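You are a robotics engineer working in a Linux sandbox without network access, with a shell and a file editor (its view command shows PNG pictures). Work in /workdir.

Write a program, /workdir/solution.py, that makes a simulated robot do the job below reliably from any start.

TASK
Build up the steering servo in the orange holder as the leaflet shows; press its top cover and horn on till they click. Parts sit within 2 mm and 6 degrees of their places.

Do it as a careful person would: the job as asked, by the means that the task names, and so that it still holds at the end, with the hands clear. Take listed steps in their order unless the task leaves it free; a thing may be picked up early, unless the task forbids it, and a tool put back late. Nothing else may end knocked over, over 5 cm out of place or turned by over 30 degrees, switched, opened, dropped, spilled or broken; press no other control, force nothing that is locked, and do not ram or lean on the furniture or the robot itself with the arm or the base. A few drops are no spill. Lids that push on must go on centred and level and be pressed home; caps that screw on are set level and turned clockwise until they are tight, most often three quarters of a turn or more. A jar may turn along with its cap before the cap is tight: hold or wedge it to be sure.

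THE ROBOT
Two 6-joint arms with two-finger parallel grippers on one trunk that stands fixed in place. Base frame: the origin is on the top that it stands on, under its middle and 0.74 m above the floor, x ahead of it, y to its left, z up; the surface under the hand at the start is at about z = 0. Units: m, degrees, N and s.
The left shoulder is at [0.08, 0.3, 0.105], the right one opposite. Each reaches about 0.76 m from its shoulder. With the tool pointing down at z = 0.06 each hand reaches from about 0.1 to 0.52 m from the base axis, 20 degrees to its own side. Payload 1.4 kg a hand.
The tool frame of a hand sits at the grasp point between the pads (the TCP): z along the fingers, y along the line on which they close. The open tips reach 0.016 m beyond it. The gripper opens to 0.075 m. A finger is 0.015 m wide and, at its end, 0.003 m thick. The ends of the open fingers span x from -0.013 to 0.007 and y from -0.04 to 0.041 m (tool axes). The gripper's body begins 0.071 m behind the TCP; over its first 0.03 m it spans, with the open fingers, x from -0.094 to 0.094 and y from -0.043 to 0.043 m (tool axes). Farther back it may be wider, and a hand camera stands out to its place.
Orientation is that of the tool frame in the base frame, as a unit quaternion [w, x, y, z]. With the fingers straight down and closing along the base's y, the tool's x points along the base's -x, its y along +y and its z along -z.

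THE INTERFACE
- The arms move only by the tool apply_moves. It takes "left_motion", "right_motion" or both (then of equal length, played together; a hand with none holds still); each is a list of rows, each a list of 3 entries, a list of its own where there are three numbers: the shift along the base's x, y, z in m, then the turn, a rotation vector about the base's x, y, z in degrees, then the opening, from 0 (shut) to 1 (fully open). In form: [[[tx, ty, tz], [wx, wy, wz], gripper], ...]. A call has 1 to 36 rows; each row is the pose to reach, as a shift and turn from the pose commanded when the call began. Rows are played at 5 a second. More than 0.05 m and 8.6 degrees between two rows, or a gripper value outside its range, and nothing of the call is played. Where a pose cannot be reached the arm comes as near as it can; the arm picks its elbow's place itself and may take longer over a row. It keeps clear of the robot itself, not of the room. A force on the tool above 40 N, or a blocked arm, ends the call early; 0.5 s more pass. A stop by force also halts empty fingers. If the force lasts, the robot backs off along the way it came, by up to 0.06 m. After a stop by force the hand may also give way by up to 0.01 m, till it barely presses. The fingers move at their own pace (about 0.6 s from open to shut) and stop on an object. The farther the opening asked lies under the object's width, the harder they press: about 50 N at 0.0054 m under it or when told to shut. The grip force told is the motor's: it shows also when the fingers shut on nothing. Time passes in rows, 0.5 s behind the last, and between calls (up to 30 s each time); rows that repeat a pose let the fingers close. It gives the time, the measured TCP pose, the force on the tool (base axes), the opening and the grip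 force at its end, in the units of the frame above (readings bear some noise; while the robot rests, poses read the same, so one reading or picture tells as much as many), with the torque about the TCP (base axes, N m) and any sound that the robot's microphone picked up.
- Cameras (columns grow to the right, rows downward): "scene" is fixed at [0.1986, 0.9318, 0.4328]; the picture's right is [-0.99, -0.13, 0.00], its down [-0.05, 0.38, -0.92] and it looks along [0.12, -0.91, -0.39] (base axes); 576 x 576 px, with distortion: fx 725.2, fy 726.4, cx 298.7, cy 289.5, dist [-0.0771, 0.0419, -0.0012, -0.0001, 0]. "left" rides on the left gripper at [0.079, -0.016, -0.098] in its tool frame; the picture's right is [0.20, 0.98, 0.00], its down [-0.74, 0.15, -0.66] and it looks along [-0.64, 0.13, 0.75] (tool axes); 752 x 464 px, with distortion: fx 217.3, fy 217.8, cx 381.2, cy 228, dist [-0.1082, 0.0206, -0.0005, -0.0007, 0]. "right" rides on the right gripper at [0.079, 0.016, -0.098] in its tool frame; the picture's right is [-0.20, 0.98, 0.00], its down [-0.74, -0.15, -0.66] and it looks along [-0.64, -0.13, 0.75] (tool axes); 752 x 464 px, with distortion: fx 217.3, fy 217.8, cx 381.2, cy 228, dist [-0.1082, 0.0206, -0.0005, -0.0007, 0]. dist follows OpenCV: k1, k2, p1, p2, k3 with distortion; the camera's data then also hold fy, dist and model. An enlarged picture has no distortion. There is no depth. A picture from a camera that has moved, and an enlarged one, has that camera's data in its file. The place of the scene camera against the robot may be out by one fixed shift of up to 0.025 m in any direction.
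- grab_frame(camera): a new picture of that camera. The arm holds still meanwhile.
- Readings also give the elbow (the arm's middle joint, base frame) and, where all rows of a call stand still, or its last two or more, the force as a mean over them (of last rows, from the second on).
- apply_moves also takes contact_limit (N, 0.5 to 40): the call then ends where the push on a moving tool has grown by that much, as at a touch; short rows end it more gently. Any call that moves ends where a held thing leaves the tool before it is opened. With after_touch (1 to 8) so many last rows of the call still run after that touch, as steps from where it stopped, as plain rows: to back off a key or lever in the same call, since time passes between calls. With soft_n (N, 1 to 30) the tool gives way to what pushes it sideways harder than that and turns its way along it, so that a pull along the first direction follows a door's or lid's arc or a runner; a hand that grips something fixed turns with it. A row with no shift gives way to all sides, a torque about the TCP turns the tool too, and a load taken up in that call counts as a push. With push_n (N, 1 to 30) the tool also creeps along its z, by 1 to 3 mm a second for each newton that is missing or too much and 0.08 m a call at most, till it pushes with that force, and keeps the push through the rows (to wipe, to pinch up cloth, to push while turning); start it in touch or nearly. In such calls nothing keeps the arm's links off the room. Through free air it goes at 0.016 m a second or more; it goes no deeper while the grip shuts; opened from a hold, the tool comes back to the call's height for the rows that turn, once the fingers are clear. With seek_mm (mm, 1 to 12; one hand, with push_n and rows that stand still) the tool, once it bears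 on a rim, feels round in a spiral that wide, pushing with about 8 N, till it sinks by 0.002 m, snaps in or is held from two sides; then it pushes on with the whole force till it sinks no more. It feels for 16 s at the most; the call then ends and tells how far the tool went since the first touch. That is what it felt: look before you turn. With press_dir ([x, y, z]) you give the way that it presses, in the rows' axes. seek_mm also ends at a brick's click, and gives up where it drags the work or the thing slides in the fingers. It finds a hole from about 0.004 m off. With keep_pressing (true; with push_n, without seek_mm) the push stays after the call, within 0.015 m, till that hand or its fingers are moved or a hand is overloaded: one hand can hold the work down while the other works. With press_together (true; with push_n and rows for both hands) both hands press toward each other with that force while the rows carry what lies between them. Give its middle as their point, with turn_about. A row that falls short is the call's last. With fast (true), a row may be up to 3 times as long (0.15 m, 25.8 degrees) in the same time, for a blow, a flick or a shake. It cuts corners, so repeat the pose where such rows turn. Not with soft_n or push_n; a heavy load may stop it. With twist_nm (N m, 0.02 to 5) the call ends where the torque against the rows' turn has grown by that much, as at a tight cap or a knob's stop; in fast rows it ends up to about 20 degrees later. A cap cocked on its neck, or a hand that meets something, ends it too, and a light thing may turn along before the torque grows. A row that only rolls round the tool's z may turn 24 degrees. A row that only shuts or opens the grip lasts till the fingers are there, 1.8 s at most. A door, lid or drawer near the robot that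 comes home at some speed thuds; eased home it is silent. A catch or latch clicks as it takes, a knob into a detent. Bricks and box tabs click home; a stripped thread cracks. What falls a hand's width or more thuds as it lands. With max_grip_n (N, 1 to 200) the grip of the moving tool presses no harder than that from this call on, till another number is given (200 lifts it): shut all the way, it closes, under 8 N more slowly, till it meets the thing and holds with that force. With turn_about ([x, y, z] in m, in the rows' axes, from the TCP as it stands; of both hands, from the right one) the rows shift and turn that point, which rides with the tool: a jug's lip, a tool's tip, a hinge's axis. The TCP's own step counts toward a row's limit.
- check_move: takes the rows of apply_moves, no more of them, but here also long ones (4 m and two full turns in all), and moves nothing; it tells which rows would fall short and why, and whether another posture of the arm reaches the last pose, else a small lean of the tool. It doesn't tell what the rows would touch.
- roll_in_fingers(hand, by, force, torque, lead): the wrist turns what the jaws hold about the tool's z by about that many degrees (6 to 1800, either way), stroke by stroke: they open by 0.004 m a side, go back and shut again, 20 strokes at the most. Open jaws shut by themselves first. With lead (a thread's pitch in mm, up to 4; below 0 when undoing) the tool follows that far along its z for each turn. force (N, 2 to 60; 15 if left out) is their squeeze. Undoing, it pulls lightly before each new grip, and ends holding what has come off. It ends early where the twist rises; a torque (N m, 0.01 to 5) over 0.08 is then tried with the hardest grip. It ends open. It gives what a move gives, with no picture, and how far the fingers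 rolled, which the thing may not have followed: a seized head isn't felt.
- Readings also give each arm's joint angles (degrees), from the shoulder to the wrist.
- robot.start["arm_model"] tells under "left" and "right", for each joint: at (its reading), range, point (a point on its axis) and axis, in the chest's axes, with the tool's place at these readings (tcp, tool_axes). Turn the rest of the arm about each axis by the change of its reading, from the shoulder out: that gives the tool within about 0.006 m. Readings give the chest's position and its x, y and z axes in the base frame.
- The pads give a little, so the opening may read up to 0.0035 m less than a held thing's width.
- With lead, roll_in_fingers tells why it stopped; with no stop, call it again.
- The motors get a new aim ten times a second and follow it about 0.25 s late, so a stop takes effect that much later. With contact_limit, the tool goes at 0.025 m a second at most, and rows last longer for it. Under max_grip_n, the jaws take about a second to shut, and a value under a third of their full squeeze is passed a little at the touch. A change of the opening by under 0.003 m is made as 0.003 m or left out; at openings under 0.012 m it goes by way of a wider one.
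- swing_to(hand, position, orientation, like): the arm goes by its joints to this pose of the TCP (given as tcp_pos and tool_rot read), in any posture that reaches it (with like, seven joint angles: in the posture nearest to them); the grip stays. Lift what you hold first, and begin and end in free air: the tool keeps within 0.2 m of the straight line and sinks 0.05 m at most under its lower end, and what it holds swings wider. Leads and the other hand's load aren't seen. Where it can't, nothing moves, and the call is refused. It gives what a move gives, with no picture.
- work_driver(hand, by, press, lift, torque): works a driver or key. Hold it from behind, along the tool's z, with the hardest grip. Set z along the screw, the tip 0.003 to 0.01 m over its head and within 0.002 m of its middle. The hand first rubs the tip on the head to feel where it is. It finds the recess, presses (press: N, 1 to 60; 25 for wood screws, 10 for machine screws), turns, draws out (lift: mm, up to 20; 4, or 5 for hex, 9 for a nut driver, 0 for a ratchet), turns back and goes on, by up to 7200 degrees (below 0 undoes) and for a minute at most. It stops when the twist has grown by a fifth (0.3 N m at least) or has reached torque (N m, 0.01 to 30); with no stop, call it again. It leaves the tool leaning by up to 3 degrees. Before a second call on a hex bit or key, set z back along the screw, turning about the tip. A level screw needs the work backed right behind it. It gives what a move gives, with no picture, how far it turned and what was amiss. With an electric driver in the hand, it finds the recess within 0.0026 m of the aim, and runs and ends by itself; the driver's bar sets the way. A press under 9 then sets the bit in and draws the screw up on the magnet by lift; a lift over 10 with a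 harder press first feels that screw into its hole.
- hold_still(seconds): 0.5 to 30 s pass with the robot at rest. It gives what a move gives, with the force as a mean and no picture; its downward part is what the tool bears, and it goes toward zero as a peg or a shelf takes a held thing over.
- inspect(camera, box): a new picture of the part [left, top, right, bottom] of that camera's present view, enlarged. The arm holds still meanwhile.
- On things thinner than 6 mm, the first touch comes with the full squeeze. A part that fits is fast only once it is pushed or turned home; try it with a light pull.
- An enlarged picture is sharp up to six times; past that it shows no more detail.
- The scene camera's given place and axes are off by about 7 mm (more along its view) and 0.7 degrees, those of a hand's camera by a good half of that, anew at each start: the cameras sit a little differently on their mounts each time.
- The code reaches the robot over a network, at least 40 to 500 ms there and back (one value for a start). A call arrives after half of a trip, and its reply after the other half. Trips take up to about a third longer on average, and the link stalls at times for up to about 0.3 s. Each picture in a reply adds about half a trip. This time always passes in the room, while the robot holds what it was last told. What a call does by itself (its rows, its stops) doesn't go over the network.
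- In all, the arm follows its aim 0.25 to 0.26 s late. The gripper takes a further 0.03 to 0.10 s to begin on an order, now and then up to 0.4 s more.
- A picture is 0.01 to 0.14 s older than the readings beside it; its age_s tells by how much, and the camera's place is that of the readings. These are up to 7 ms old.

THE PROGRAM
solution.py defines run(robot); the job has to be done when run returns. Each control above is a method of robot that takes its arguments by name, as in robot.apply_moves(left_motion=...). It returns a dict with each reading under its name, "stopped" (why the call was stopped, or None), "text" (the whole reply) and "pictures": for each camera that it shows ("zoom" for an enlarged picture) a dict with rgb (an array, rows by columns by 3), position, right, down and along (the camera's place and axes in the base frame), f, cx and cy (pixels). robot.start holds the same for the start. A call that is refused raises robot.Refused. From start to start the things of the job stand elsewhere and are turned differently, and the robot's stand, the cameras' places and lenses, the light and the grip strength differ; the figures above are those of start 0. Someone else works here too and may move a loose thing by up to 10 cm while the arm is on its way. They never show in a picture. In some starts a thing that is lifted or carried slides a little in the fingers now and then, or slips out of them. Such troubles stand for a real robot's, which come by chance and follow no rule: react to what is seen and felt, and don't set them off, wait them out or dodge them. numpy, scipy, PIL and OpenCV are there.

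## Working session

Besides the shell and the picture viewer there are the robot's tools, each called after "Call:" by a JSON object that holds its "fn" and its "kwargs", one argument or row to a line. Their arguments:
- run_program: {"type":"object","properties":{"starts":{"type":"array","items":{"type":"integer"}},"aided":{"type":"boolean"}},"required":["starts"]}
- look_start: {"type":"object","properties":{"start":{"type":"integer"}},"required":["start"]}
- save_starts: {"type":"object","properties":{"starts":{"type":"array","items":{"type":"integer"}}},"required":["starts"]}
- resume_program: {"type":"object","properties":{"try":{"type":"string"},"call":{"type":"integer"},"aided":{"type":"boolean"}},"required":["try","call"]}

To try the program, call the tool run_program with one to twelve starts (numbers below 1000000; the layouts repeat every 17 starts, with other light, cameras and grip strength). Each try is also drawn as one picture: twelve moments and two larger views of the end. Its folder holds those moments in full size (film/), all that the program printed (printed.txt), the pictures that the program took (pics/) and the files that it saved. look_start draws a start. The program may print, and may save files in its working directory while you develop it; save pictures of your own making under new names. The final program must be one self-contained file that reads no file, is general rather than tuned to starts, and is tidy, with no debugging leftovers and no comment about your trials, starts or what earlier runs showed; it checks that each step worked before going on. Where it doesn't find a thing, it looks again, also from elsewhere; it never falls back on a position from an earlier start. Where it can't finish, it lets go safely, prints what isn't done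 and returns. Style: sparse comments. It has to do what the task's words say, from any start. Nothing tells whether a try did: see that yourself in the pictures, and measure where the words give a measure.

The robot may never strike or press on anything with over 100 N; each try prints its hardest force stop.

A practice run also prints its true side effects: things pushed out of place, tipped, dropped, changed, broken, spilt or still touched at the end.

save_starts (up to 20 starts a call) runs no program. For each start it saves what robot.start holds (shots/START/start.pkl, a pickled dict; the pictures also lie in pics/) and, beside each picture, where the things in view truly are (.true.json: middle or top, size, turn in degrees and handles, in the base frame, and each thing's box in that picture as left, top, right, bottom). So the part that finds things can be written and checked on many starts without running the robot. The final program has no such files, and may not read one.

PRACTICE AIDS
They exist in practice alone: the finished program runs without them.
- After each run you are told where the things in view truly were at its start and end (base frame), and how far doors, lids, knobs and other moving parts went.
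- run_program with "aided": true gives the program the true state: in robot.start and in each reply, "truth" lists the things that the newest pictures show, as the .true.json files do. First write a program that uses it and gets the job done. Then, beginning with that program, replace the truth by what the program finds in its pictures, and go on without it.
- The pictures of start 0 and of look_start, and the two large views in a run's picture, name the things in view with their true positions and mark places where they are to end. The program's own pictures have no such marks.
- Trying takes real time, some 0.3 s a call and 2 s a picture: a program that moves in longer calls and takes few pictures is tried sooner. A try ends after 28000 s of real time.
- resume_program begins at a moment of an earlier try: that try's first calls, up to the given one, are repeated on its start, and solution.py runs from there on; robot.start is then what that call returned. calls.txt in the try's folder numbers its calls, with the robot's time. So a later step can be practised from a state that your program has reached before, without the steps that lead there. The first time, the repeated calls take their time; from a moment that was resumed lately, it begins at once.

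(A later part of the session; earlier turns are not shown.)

```bash
cd /workdir && sed -n 520,1050p solution.py
```

```text
        way = [frame(rot(w * t) @ A[:3, :3], A[:3, 3] + d * t) for t in np.arange(1, n + 1) / n]
        self.play([self.links(self.solve(P))[2] for P in way], **options)

    def moved(self, d=(0, 0, 0), turn=(0, 0, 0)):
        """The aim, shifted and turned. Small turns only add play."""
        A = self.true(self.joints(self.aim))
        return frame(rot(np.multiply(turn, norm(turn) > 0.7)) @ A[:3, :3], A[:3, 3] + d)

    def step(self, d, turn=(0, 0, 0), **options):
        self.line(self.moved(d, turn), **options)

    def swoop(self, d, turn):
        """A step that ends from above, each joint from the same side every time, so that friction repeats itself."""
        T = self.moved(d, turn)
        q = self.solve(T)
        up = self.solve(raised(T, 8)) - q
        back = up + 0.6 * np.where(up < -0.01, -1, 1)
        self.follow([self.solve(self.moved((0, 0, max(d[2], 0) + 4)))] + [q + back * t for t in (1, 1, 0.75, 0.5, 0.25, 0)])

    def toward(self, T):
        """The shift and the turn that are missing to a pose."""
        now = self.pose
        return T[:3, 3] - now[:3, 3], rotvec(T[:3, :3] @ now[:3, :3].T)

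    def set_gap(self, gap, force=40):
        self.grip = gap
        self.play([self.aim], rest=3, max_grip_n=force)

    def settle(self):
        """In free air the hand comes to rest near its aim."""
        off = twist(inv(self.aim) @ self.read)
        if norm(off[:3]) > 10 or norm(off[3:]) > 3:
            self.aim = self.read
            raise Trouble(f'the {self.side} arm did not get through')

    def dress(self, pic):
        shot = Shot(pic)
        solids = finger_solids(self.gap) + [box(50, 70, -110, -40, x=-42)]
        if self.load:
            solids += [carry(self.load.held, P) for P in self.load.solids]
        shot.hidden = [shot.hull(inv(self.mount), P)[1] for P in solids]
        return shot

    def snap(self):
        return self.dress(self.call('grab_frame', camera=self.side)['pictures'][self.side])

    def zoom(self, points, margin):
        """An enlarged picture of these points in the tool frame."""
        wide, C = self.wide, carry(inv(self.mount), points)
        uv = wide.project(np.eye(4), C)
        pad = margin * wide.f[0] / max(C[:, 2].mean(), 50)
        size = np.array([wide.w, wide.h])
        low, high = np.clip(uv.min(0) - pad, 0, size), np.clip(uv.max(0) + pad, 0, size)
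        half = size / 2 * np.clip(((high - low) / size).max(), 1 / 6, 0.7)
        mid = np.clip((low + high) / 2, half, size - half)
        corners = [int(v) for v in np.r_[mid - half, mid + half]]
        return self.dress(self.call('inspect', camera=self.side, box=corners)['pictures']['zoom'])

    def calibrate(self):
        """Finds where the camera truly sits, from the fingertips."""
        model = fingertips(self.gap)
        shot = self.zoom(np.r_[model[0].P[:4], model[1].P[:4]], 12)
        shot.hidden, told = [], inv(self.mount)
        poses = slide(shot, [shifted(told, (0, 0, z)) for z in range(-16, 17, 2)], model, shot.f[0] * 0.09, 30)
        fits = [Fit(shot, T, model, (9, 9, 9, 0.6, 0.3, 0.6), (8, 5, 3, 2, 2), told) for T in foremost(poses, 4)]
        fit = max(fits, key=lambda f: f.quality)
        if len(fit.share) == 2 and min(fit.share.values()) > 0.8:
            self.mount, self.calibrated = inv(fit.T), True


# ---------------------------------------------------------------- the things on the bench

DARK, LIGHT, RED, NOT_RED, NOT_MAT = (-1, 0, 0), (1, 0, 0), (0, 1.5, -1.5), (0, -2, 0), (0.3, 3, -1.5)
FLOOR, RIM, DECK = 6.0, 24.0, 38.0
MIDDLE_PIN, OUTPUT_PIN = -1.0, 16.0
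PEG_SEAT, LENGTH = 20.0, 66.0


class Thing:
    """model: its outlines; solids: convex bounds; paint: points and their colours; marks: colour, place and size of a patch."""

    def __init__(self, name, model, solids, paint=(), marks=(), period=360):
        self.name, self.model, self.solids, self.paint, self.marks, self.period = name, model, solids, paint, marks, period
        self.points = np.concatenate(solids)
        self.size = np.ptp(self.points, axis=0).max()
        self.planes = [np.unique(ConvexHull(P).equations.round(3), axis=0) for P in solids]
        self.turns = np.arange(0, period, min(9, period / 4)) if period else (0,)
        self.pose, self.last, self.pegged, self.tint = None, None, False, None

    @property
    def tumbled(self):
        return self.pose is not None and tilt(self.pose) > 4

    def lose(self, where):
        self.pose, self.last, self.pegged = None, where[:3, 3] * [1, 1, 0], False

    def tinged(self, fit):
        """Whether the top has its tint, if it has a steady one, where its outlines were fitted."""
        if self.tint is None:
            return True
        uv = fit.shot.project(fit.T, self.paint[0][0])
        tints = sample(fit.shot.ch, uv[None])[0, fit.shot.shows(uv), 1:]
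        return len(tints) > 0 and norm(np.median(tints, 0) - self.tint) < 0.16

    def distance(self, P, floor=-10):
        """The least distance from these points to what stands out over the height floor."""
        local = carry(inv(self.pose), P)
        tall = [E for E, S in zip(self.planes, self.solids) if S[:, 2].max() + self.pose[2, 3] > floor + 3]
        return min([(local @ E[:, :3].T + E[:, 3]).max(1).min() for E in tall] + [1e3])


class Part(Thing):
    """A piece of the servo.

    across, height, force: how it is gripped; seat: its x and z on the case; mouth: the z at which it meets its guide;
    rough: its outlines from any side; rests: the tilts at which it lies still; give: how far a light grip squashes it;
    tint: the red-green and green-blue of its top.
    """

    def __init__(self, *looks, across, height, force, seat, mouth, rough, rests,
                 peg=None, leeway=0, period=360, clicks=False, give=0, tint=None):
        super().__init__(*looks, period=period)
        self.across, self.height, self.force, self.seat, self.mouth = across, height, force, seat, mouth
        self.rough, self.rests, self.peg, self.leeway, self.clicks, self.give = rough, rests, peg, leeway, clicks, give
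        self.boxy, self.pegged, self.tint, self.held, self.tried = period == 360, peg is not None, tint, None, []
        self.middle = (self.points.min(0) + self.points.max(0)) / 2
        self.detail, self.stroke, self.width = 1.6 if self.boxy else 3, mouth - seat[1], across

    def widths(self, pose):
        """The widths by which it can be taken. A box on its side or its back is taken by its ends."""
        if self.boxy and (abs(pose[2, 1]) > abs(pose[2, 0]) + 0.35 or tilt(pose) > 135):
            return [LENGTH]
        return [self.across, LENGTH] if self.boxy and tilt(pose) < 4 else [self.across]

    def bottom(self, pose):
        return carry(pose, self.points)[:, 2].min()

    def gripped(self, gap):
        """Its outlines between fingers with this gap; a soft part is squashed and bulges."""
        squash = [1.01, min((gap + 1.1) / self.width, 1), 1] if self.give else 1
        return [p.but(P=carry(inv(self.held), carry(self.held, p.P) * squash)) for p in self.model]

    def yaw(self, pose, width):
        """The yaw of a hand that closes squarely on this width; None if any will do."""
        x, y, _ = pose[:3, 0 if width == LENGTH else 1] if self.boxy else np.cross(pose[:3, 2], (0, 0, 1))
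        return np.degrees(np.arctan2(-x, y)) if np.hypot(x, y) > (0.2 if self.boxy else 0.8) else None

    def attitudes(self):
        """Ways in which it may lie, each with whether it would rest so on a flat top."""
        if self.boxy:
            tips = [(t, 0, 0) for t in range(0, 360, 30)] + [(0, -25, 0), (0, 25, 0)]
        else:
            tips = [(t, 0, 0) for t in (0, 20, 45, 70, 90, 110, 140, 160, 180) if self.period or t <= 90]
        return [(rot([0, 0, a]) @ rot(v), v[0] in self.rests and not v[1])
                for v in tips for a in range(0, 360, 15 if self.boxy else 20 if v[0] % 180 else 360)]


def make_holder():
    body = box(38.7, 21.6, FLOOR, RIM)
    screws = [Piece(np.r_[ring(3.26, FLOOR, x, y), ring(2, FLOOR + 1.5, x, y)], DARK, 'screws')
              for x in (-55.5, 55.5) for y in (-33.2, 33.2)]
    model = [Piece(rect(38.7, 21.6, RIM), LIGHT, 'rim', either=True, face=1, weight=0.5),
             Piece(body, (0, 1.5, 1.5), 'frame'), *screws, Piece(box(62.44, 40.09, FLOOR - 1.4, FLOOR, 0.8, 0.7, 0.7), NOT_MAT, 'plate')]
    paint = [(np.r_[grid(range(-36, 37, 12), (-19, 19), [21]), grid((-36, 36), (-7, 7), [21])], 'orange'),
             (np.r_[grid((-57, 57), (-24, 0, 24), [FLOOR]), grid((-45, 45), (-35, 35), [FLOOR])], 'grey')]
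    return Thing('holder', model, [body, box(62.5, 40, 0, FLOOR)], paint, [('orange', (0, 0, 18), 60)], 180)


def make_block():
    slab = box(80, 50, 2.4, 12, 1.5, 1, 1)
    pegs = grid((-52, 0, 52), (-26, 26), [12])
    model = [Piece(drum(12.6, z, 47 if (x, y) == (0, -26) else 30, x, y)) for x, y, z in pegs] + [Piece(slab, NOT_MAT, 'slab')]
    paint = [(np.r_[grid(range(-75, 76, 25), (-45, 45), [12]), grid((-75, -26, 26, 75), (-20, 0, 20), [12])], 'other'),
             (grid((-75, -26, 26, 75), (-44, 0, 44), [12]), 'grey'),
             (np.r_[grid(range(-80, 81, 40), (-62, 62), [6]), grid((-92, 92), (-40, 0, 40), [6])], 'mat')]
    marks = [('brass', (-52, -26, 24), 23), ('green', (52, 26, 23), 13)]
    return Thing('peg block', model, [slab] + [drum(6, z, 22.5, x, y)[::6] for x, y, z in pegs], paint, marks)


def make_leaflet():
    def face(xs, heights):
        return np.array([(x, -93 + 151 * h, 265 * h) for x in xs for h in heights])

    along = range(-200, 201, 25)
    paint = [(face(along, (0.025, 0.05)), 'pale'), (face((-203, -70, 70, 203), np.linspace(0.05, 0.95, 7)), 'pale'),
             (face(along[::2], (0.04, 0.1, 0.2, 0.35)), 'other'),
             (grid(along, (-104, -116), [0]), 'mat'), (grid((-240, -222, 222, 240), (-95, -75), [0]), 'mat')]
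    return Thing('leaflet', [], [np.r_[face((-210, 210), (0, 1)), grid((-210, 210), [100], [0])]], paint)


def make_mast():
    mast = Thing('mast', [], [drum(55, 0, 45), np.r_[ring(45, 45), ring(25, 150)], drum(25, 0, 900)])
    mast.pose = np.eye(4)
    return mast


def make_pedestal(base):
    pedestal = Thing('pedestal', [], [box(60, 120, 0, 32), drum(56, 0, 172)])
    pedestal.pose = flat(*base)
    return pedestal


def case_model(sunk):
    """The case's outlines, less what lies under the height sunk."""
    pins = [Piece(np.r_[drum(r, DECK, DECK + 21 - 0.8 * r, x), ring(0.8 * r, DECK + 21 - 0.35 * r, x), ring(0.4 * r, DECK + 21, x)],
                  NOT_RED, 'pins', weight=0.3, above=DECK + 7) for r, x in ((1.55, MIDDLE_PIN), (2.05, OUTPUT_PIN))]
    studs = [Piece(drum(2.6, DECK, DECK + 2.5, x, y)) for x in (-28.5, 28.5) for y in (-11, 11)]
    return [*pins, Piece(drum(3.6, DECK, DECK + 5, -15.6)), Piece(ring(7.24, DECK, -15.6), NOT_RED, 'motor', face=1), *studs,
            Piece(box(32.95, 15.92, 12.5, DECK, 1.6, 1.6, 0.3), RED, 'body', glossy=True, above=sunk),
            Piece(box(32.95, 15.92, 0, 12.5, 1.6, 0.3, 1.6), (-0.5, 0, -1), 'foot', glossy=True, above=sunk)]


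def make_case():
    paint = [(grid((-29, -6, 8, 29), (-12, 12), [DECK]), 'red'), (grid((-25, 0, 25), [0], [15]), 'other'),
             (np.r_[grid((-42, 42), (-10, 10), [20]), grid((-20, 20), (-27, 27), [20])], 'mat')]
    return Part('case', case_model(-1), [box(33, 16, 0, DECK), box(10.5, 2, DECK, 59.5, x=8)], paint, [('red', (0, 0, 28), 62)],
                across=32, height=27, force=40, seat=(0, 0), mouth=RIM - FLOOR, rough=case_model(-1), rests=(0, 90, 180, 270))


def make_cover():
    grey = (-0.3, 4, -3)
    top = [Piece(ring(4.66, 28.85, OUTPUT_PIN), LIGHT, 'bore', either=True, face=1, weight=0.5),
           Piece(ring(8.94, 28.8, OUTPUT_PIN), NOT_RED, 'inner', face=1, weight=0.4),
           Piece(drum(12.94, 28.7, 29.1, OUTPUT_PIN), (0, 2, 0), 'outer', face=1)]
    body = Piece(box(33, 15.8, 0, 28.7, 4, 2.1), grey, 'body', weight=0.7)
    model = [*top, *[Piece(box(5, 13, 2, 9, x=x)) for x in (-37.5, 37.5)], body]
    rough = [*top, body, *[Piece(box(4.5, 12, 4, 7, x=x), grey, 'lugs') for x in (-37.5, 37.5)],
             Piece(rect(31, 14, 0, 2), DARK, 'mouth', face=-1, weight=0.7)]
    paint = [(ring(11, 29, OUTPUT_PIN, n=10), 'red'), (grid((-29, -15, 0), (-12, 12), [27]), 'dark'), (grid((-25, 0), [0], [8]), 'other')]
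    return Part('top cover', model, [box(33, 16, 0, 29), box(42, 12, 4, 7)], paint, [('red', (OUTPUT_PIN, 0, 29), 22)],
                across=32, height=17, force=45, seat=(0, DECK), mouth=DECK + 40.5, rough=rough, rests=(0, 90, 180, 270), clicks=True)


def make_gear(name, colour, cue, cogs, radius, thick, tall, bore, hub, **fitting):
    shaft = tall > 2 * radius
    hole = Piece(ring(bore, tall), LIGHT, 'bore', either=True, face=1, weight=2)
    model = [hole, Piece(drum(hub, thick, tall)), Piece(teeth(cogs, radius + 0.5, thick), LIGHT, 'teeth', either=True, face=1, loop=True)]
    faces = [Piece(ring(radius + 0.4, z), LIGHT, 'face', either=True, face=face, weight=0.5) for z, face in ((thick, 1), (0, -1))]
    rough = [hole, Piece(drum(4 if shaft else hub, thick, tall), LIGHT, 'hub', either=True, weight=1 if shaft else 0.5), faces[0],
             Piece(drum(radius + 0.8, 0, thick), cue, 'disc', either=shaft), faces[1],
             Piece(ring(2.1 if shaft else bore, 0), DARK, 'bore', face=-1, weight=2)]
    paint = [(ring(8, thick, n=10), colour), (ring(18, 0, n=10), 'mat')]
    return Part(name, model, [drum(radius + 1.1, 0, thick), drum(hub, thick, tall)], paint, [(colour, (0, 0, thick), 23)],
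                across=2 * radius, height=thick / 2, force=20, mouth=DECK + 21, rough=rough, rests=(0, 110 if shaft else 180),
                leeway=15, period=360 / cogs, **fitting)


def make_ring(name, model, thick, colour, patch, **fitting):
    """A ring that is the same either way up."""
    rough = model + [p.but(P=p.P * [1, 1, 0], face=-1) for p in model if p.face]
    paint = [(ring(6, thick - 1, n=8), colour), (ring(20, 0, n=10), 'mat')]
    return Part(name, model, [drum(8, 0, thick)], paint, [(colour, (0, 0, thick - 1), patch)], across=16, mouth=DECK + 40.5,
                rough=rough, rests=(0, 90), leeway=180, period=0, **fitting)


def make_horn():
    bore, disc = Piece(ring(3.75, 11), DARK, 'bore', face=1), Piece(drum(14, 6.15, 11), (0, -1, -1.5), 'disc')
    holes = [Piece(ring(1.22, 11, x, y, 16), DARK, 'holes', face=1) for x, y, _ in ring(10.58, 0, n=8)]
    rough = [Piece(ring(3.75, 11), LIGHT, 'bore', either=True, face=1, weight=1.5), disc,
             Piece(drum(7, 0, 6), LIGHT, 'hub', either=True, weight=0.5), Piece(ring(3.9, 0), DARK, 'bore', face=-1, weight=1.5)]
    paint = [(ring(7, 11, n=8), 'blue'), (ring(20, 0, n=10), 'mat')]
    return Part('horn', [bore, *holes, disc], [drum(14, 6, 11), drum(7, 0, 6)], paint, [('blue', (0, 0, 9), 28)], across=28, height=8,
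                force=40, seat=(OUTPUT_PIN, DECK + 33), mouth=DECK + 40.5, rough=rough, rests=(0, 180), period=45, clicks=True)


def make_parts():
    """All parts, in the leaflet's order."""
    bearing = [Piece(ring(5.29, 5), (0, 2, 2), 'inner', face=1), Piece(ring(6.77, 5), (0, -2, -2), 'outer', face=1),
               Piece(np.r_[drum(8, 0.6, 4.4), ring(7.5, 5)], LIGHT, 'race', either=True, weight=0.4)]
    seal = [Piece(ring(5.24, 4), LIGHT, 'lip', either=True, face=1, weight=0.4),
            Piece(np.r_[drum(8, 1.3, 2.85), ring(6.6, 0), ring(6.9, 4)], NOT_RED, 'rim')]
    return [
        make_case(),
        make_gear('white gear', 'pale', (1, 1, 0), 39, 11, 4, 9, 1.72, 5.6, peg=(52, -26), seat=(MIDDLE_PIN, DECK), tint=(0, 0)),
        make_gear('brass gear', 'brass', (0, 2, 2), 41, 11.5, 4, 9.2, 2.17, 5.6, peg=(-52, -26), seat=(OUTPUT_PIN, DECK + 4.5)),
        make_gear('black gear', 'dark', (-1, 1, -1), 41, 11.5, 4, 10.1, 1.68, 6.1, peg=(-52, 26), seat=(MIDDLE_PIN, DECK + 9)),
        make_gear('output gear', 'grey', (1, 3, -1.5), 39, 11, 5, 27, 1.08, 5.2, peg=(0, -26), seat=(OUTPUT_PIN, DECK + 13.5), tint=(0, 0)),
        make_ring('ball bearing', bearing, 5, 'other', 17, height=2.5, force=20, peg=(0, 26), seat=(OUTPUT_PIN, DECK + 21.2)),
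        make_cover(),
        make_ring('dust seal', seal, 4, 'green', 13, height=1.2, force=12, peg=(52, 26), seat=(OUTPUT_PIN, DECK + 29), give=3,
                  tint=(-0.26, 0.19)),
        make_horn()]


class View:
    """A wide picture from a hand."""

    def __init__(self, arm):
        self.arm, self.q, self.shot = arm, arm.joints(arm.read), arm.snap()
        self.colours = self.shot.colours()

    @property
    def camera(self):
        return self.arm.true(self.q) @ self.arm.mount

    def patches(self, marks):
        """Spots where a patch with the colour and size of a mark lies, each with the mark's place on its thing."""
        camera = self.camera
        for colour, mark, size in marks:
            _, _, stats, middles = cv2.connectedComponentsWithStats(np.uint8(self.colours[colour] > 0.9))
            for area, uv in zip(stats[1:, cv2.CC_STAT_AREA], middles[1:]):
                if area >= 8:
                    p, across, down = self.shot.ground(camera, uv + [[0, 0], [1, 0], [0, 1]], mark[2])
                    slant = (camera[2, 3] - p[2]) / norm(camera[:3, 3] - p)
                    if slant > 0.35 and 0.45 < np.sqrt(area * norm(np.cross(across - p, down - p)) * slant ** 0.5) / size < 1.35:
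                        yield p, np.array(mark, float)

    def guesses(self, thing):
        """Likely poses of a thing, the best first."""
        near, yaws = grid(range(-12, 13, 3), range(-12, 13, 3), [0]), np.arange(0, thing.period if thing.period > 90 else 1, 4)
        found = [agreement([self], thing, p + near, yaws, mark) for p, mark in self.patches(thing.marks)]
        return [T for score, T in sorted(found, key=lambda f: -f[0]) if score > 0.72]

    def cover(self, spots, P):
        """For each spot, the share of these points round it at which something hides the mat."""
        return (sample(self.colours['other'], self.shot.project(inv(self.camera), spots[:, None] + P)) > 0.9).mean(1)


def agreement(views, thing, spots, yaws, mark=(0, 0, 0)):
    """The pose, of all these spots and yaws, at which the thing's colours agree best with the views."""
    turns, score = np.array([rot([0, 0, a]).T for a in yaws]), np.zeros((len(spots), len(yaws)))
    for view, (P, colour), k in itertools.product(views, thing.paint, range(0, len(spots), 100)):
        uv = view.shot.project(inv(view.camera), spots[k:k + 100, None, None] + (P - mark) @ turns)
        score[k:k + 100] += sample(view.colours[colour], uv).mean(-1) / len(thing.paint) / len(views)
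    i, j = np.unravel_index(cv2.blur(score, (3, 1)).argmax(), score.shape)
    return score[i, j], flat(*spots[i], yaws[j]) @ frame(None, -np.array(mark))


Finding = collections.namedtuple('Finding', 'merit quality place pose')


def recognise(part, looks, p, reach):
    """The pose near p, of all in which a part may lie, that fits these pictures and their cameras best."""
    attitudes, findings = part.attitudes(), []
    slid = [slide(shot, [inv(camera) @ frame(R, p - R @ part.middle) for R, _ in attitudes], part.rough, reach * part.detail, 20)
            for shot, camera in looks]
    scores = [sum(s[i][0] for s in slid) * (1 + 0.15 * rests) for i, (_, rests) in enumerate(attitudes)]
    for i in np.argsort(scores)[-12:]:
        R, rests = attitudes[i]
        slant = 8 if not rests else 1 if abs(R[2, 2]) > 0.99 else 4
        fits = [Fit(shot, s[i][1], part.rough, (8, 8, 8, slant, slant, 8), (6, 4, 3, 2, 2)) for (shot, _), s in zip(looks, slid)]
        seen = [camera @ fit.T for (_, camera), fit in zip(looks, fits)]
        places = [carry(T, part.middle) for T in seen]
        rays = [m - camera[:3, 3] for m, (_, camera) in zip(places, looks)]
        trust = [np.eye(3) - 0.97 * np.outer(r, r) / (r @ r) for r in rays]
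        place = np.linalg.solve(sum(trust), sum(W @ m for W, m in zip(trust, places)))
        R = Rotation.from_matrix([T[:3, :3] for T in seen]).mean().as_matrix()
        spread = np.mean([(m - place) @ W @ (m - place) / 50 + (tilt(frame(R.T) @ T) / 20) ** 2 for W, m, T in zip(trust, places, seen)])
        quality = np.mean([fit.quality * (fit.count >= 15) for fit in fits]) / (1 + spread)
        merit = np.mean([fit.merit for fit in fits]) * (1 + 0.15 * rests) / (1 + spread)
        findings.append(Finding(merit, quality, place, frame(R, place - R @ part.middle)))
    return max(findings, key=lambda f: f.merit)


# ---------------------------------------------------------------- finding things and getting about

CRUISE = 135.0
LEANS = (0, 8, 16, 24, 32, 40)
ASIDE = ((0, 0, 0), (-45, 0, 0), (45, 0, 0), (0, 45, 0), (0, -45, 0), (-90, 0, 0))
FIXED, NEAR, LOOSE = (0.02, 0.02, 0.02, 0.01, 0.01, 0.01), (3, 3, 0.2, 0.1, 0.1, 5), (60, 60, 0.4, 0.2, 0.2, 30)
BODY = np.r_[grid((-80, -35, 10), (-66, -22, 22, 66), (-45, -70)), grid((-80, -35, 10, 55), (-43, 0, 43), (-71, -101)),
             grid([95], (-35, 0, 35), [-84]), grid((60, 105), (-35, 0, 35), (-100, -135)),
             ring(45, -130, -44, n=8), ring(45, -200, -44, n=8)]


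def finger_points(gap):
    """Points on the outside of the fingers, in the tool frame."""
    z = np.r_[np.arange(TIP, 0, -4), np.arange(0, -41, -8)]
    far, thick = -3.3 - 1.25 * (TIP - z), np.interp(-z, (-TIP, 0, 40), (3, 6, 30))
    finger = np.concatenate([np.c_[7 + (far - 7) * t, gap / 2 + thick * u, z] for t in (0, 0.5, 1) for u in (0, 1 - t / 2)])
    return np.r_[finger, finger * [1, -1, 1]]


def azimuth(arm, p):
    """The direction from an arm's base to a point."""
    return np.degrees(np.arctan2(p[1] - arm.base[1], p[0] - arm.base[0]))


def column(arm, T, top=CRUISE):
    """Poses from T up to the height top, leaning outward only as far as the arm needs."""
    inward, enough = rot([0, 0, azimuth(arm, T[:3, 3])])[:, 1], min(arm.slack(T), 6) - 1
    poses = []
    for p in np.linspace(T[:3, 3], np.maximum(T[:3, 3], (-1e4, -1e4, top)), 4):
        options = []
        for lean in range(0, 31, 3):
            P = frame(rot(-inward * lean) @ T[:3, :3], p)
            options.append((arm.slack(P), P))
            if options[-1][0] > enough:
                break
        poses.append(max(options, key=lambda o: o[0])[1])
    return poses


class Bench:
    """What is known of the bench, and how the arms look at it and move over it."""

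    def __init__(self, robot):
        self.arms = [Arm(robot, side) for side in ('left', 'right')]
        self.holder, self.block, self.leaflet, self.mast = make_holder(), make_block(), make_leaflet(), make_mast()
        self.fixtures = [self.leaflet, self.mast] + [make_pedestal(arm.base) for arm in self.arms]
        self.parts = make_parts()
        self.case, self.fitted, self.unmoved = self.parts[0], [], list(self.arms)

    @property
    def things(self):
        return [t for t in [self.holder, self.block] + self.fixtures + self.parts if t.pose is not None]

    def seat(self, part):
        if part is self.case:
            return raised(self.holder.pose, FLOOR)
        return self.case.pose @ flat(part.seat[0], 0, part.seat[1])

    def home(self, part):
        return self.block.pose @ flat(*part.peg, PEG_SEAT)

    def support(self, p):
        """The height of what lies under a point."""
        tops = [(self.case, (33, 16), FLOOR + DECK)] * bool(self.fitted) + [(self.holder, (62, 40), FLOOR), (self.block, (80, 50), 12.0)]
        return next((top for thing, half, top in tops
                     if thing.pose is not None and (np.abs(carry(inv(thing.pose), p)[:2]) < half).all()), 0.0)

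    def perch(self, arm, direction):
        return hand(carry(flat(*arm.base, 0, direction), (180, 0, 175)), direction, 10)

    def outward(self, arm):
        return 1 if arm.side == 'left' else -1

    def park(self, arm):
        T = self.perch(arm, 15 * self.outward(arm))
        if norm(T[:3, 3] - arm.pose[:3, 3]) > 20:
            self.travel(arm, T)

    def take_turn(self, arm):
        """Gets the other arm out of the way."""
        for other in self.arms:
            if other is not arm:
                self.park(other)

    def clearance(self, arm, q, gap, spare=(), floor=-10):
        """The least distance from the arm at these joint readings to the mat and to all but the spared things."""
        (elbow, wrist, _), T = arm.links(q), arm.true(q)
        P = np.r_[finger_points(gap), BODY]
        if arm.load and arm.load not in spare:
            P = np.r_[P, carry(arm.load.held, arm.load.points[::4])]
        P, forearm = carry(T, P), np.linspace(elbow[:3, 3], wrist[:3, 3], 6)
        gaps = [carry(T, BODY)[:, 2].min() - 4]
        for thing in self.things:
            if thing in (self.leaflet, self.mast):
                gaps += [thing.distance(P) - 6, thing.distance(forearm) - 45]
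            elif thing not in spare and thing is not arm.load:
                gaps.append(thing.distance(P, floor))
        return min(gaps)

    def comfort(self, arm, T, gap, spare=(), floor=-10, lift=25):
        """The least margin, of the joints and to other things, at a pose and on the way up from it, which is straight at first."""
        slack = 2 * min(arm.slack(T), arm.slack(raised(T, lift))) - 6
        if slack < 0:
            return slack - 10
        poses = [T] + column(arm, raised(T, lift))[::3]
        return min(slack, 12, 2 * arm.slack(poses[-1]) - 2, *(self.clearance(arm, arm.solve(P), gap, spare, floor) for P in poses))

    def in_sight(self, arm, T, p, thing):
        """Whether, from this pose of the hand, nothing else stands before a thing at a point."""
        ray = (T @ arm.mount)[:3, 3] - p
        ray = p + np.arange(25, 101, 10)[:, None] * ray / norm(ray)
        return all(other.distance(ray) > 5 for other in self.things if other is not thing)

    def room(self, arm, way, steps):
        """The least clearance, and the least height of the hand, along a way through these joint readings."""
        qs = np.concatenate([np.linspace(a, b, steps + 1)[1:] for a, b in zip(way, way[1:])])
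        return min(self.clearance(arm, q, arm.gap) for q in qs), min(arm.true(q)[2, 3] for q in qs)

    def rise(self, arm, top=CRUISE):
        if arm.pose[2, 3] < top - 10:
            arm.follow([arm.solve(T) for T in column(arm, arm.moved((0, 0, arm.lag)), top)[1:]], pace=20)

    def travel(self, arm, T):
        """Goes up, over and down to a pose, by a way that is free."""
        self.rise(arm)
        start, end = arm.joints(arm.aim), arm.solve(T)
        tucked = [np.r_[q[0], arm.solve(self.perch(arm, q[0]))[1:4], 0, q[5]] for q in (start, end)]
        ways = [[end], [np.r_[end[0], start[1:]], end], [np.r_[start[0], end[1:]], end], [*tucked, end]]
        arm.follow(max(ways, key=lambda way: min(20, *np.subtract(self.room(arm, [start] + way, 8), (0, 95)))))
        arm.settle()

    def ferry(self, arm, T):
        """Carries the load to a pose by the lowest way that is free."""
        under = arm.pose[2, 3] - arm.load.bottom(arm.pose @ arm.load.held)
        for top in under + np.array([50, 70, 90]):
            clearance, height = self.room(arm, [arm.solve(column(arm, arm.pose, top)[-1]), arm.solve(T)], 24)
            if clearance > 12 and height > under + 40:
                self.rise(arm, top)
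                arm.follow([arm.solve(T)], pace=20)
                return arm.settle()
        self.travel(arm, column(arm, T)[-1])
        arm.line(T, pace=15)

    def prepare(self, arm):
        """Makes way for an arm. At its first use it finds its fingertips and the holder."""
        self.take_turn(arm)
        for _ in () if arm.calibrated and (arm.oriented or arm.prepared) else self.views([arm]):
            if arm.calibrated and (self.holder.pose is None or self.locate(arm, self.holder, FIXED)):
                break
        if not arm.calibrated:
            raise Trouble(f'the {arm.side} camera cannot make out the fingertips')
        arm.prepared = True

    def views(self, arms=None):
        """Wide pictures over the whole bench, from one arm after the other."""
        for arm in arms or self.arms:
            self.take_turn(arm)
            arm.grip = FULL_GAP
            for direction in (-10, -35, -60, -85, 25):
                T = self.perch(arm, direction * self.outward(arm))
                if self.clearance(arm, arm.solve(T), FULL_GAP) > 15:
                    self.travel(arm, T)
                    if not arm.calibrated:
                        arm.calibrate()
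                    yield View(arm)

    def lookouts(self, p, rolls, leans=LEANS, part=None):
        """Brings an open hand over a point, turned in one way after the other; only where a part there would be in sight."""
        arms = sorted(self.arms, key=lambda arm: norm(arm.base - p[:2]) - 100 * arm.oriented)
        for roll in rolls:
            for arm, aside, lean in itertools.product(arms, ASIDE, leans):
                yaw = azimuth(arm, p) + roll
                T = hand(carry(flat(p[0], p[1], CRUISE, yaw), aside), yaw, lean)
                shown = arm.sees(T, p + ring(25, 0, n=8)) == 1 and (not part or self.in_sight(arm, T, p, part))
                if shown and self.comfort(arm, T, FULL_GAP, lift=0) > 2:
                    self.prepare(arm)
                    arm.grip = FULL_GAP
```

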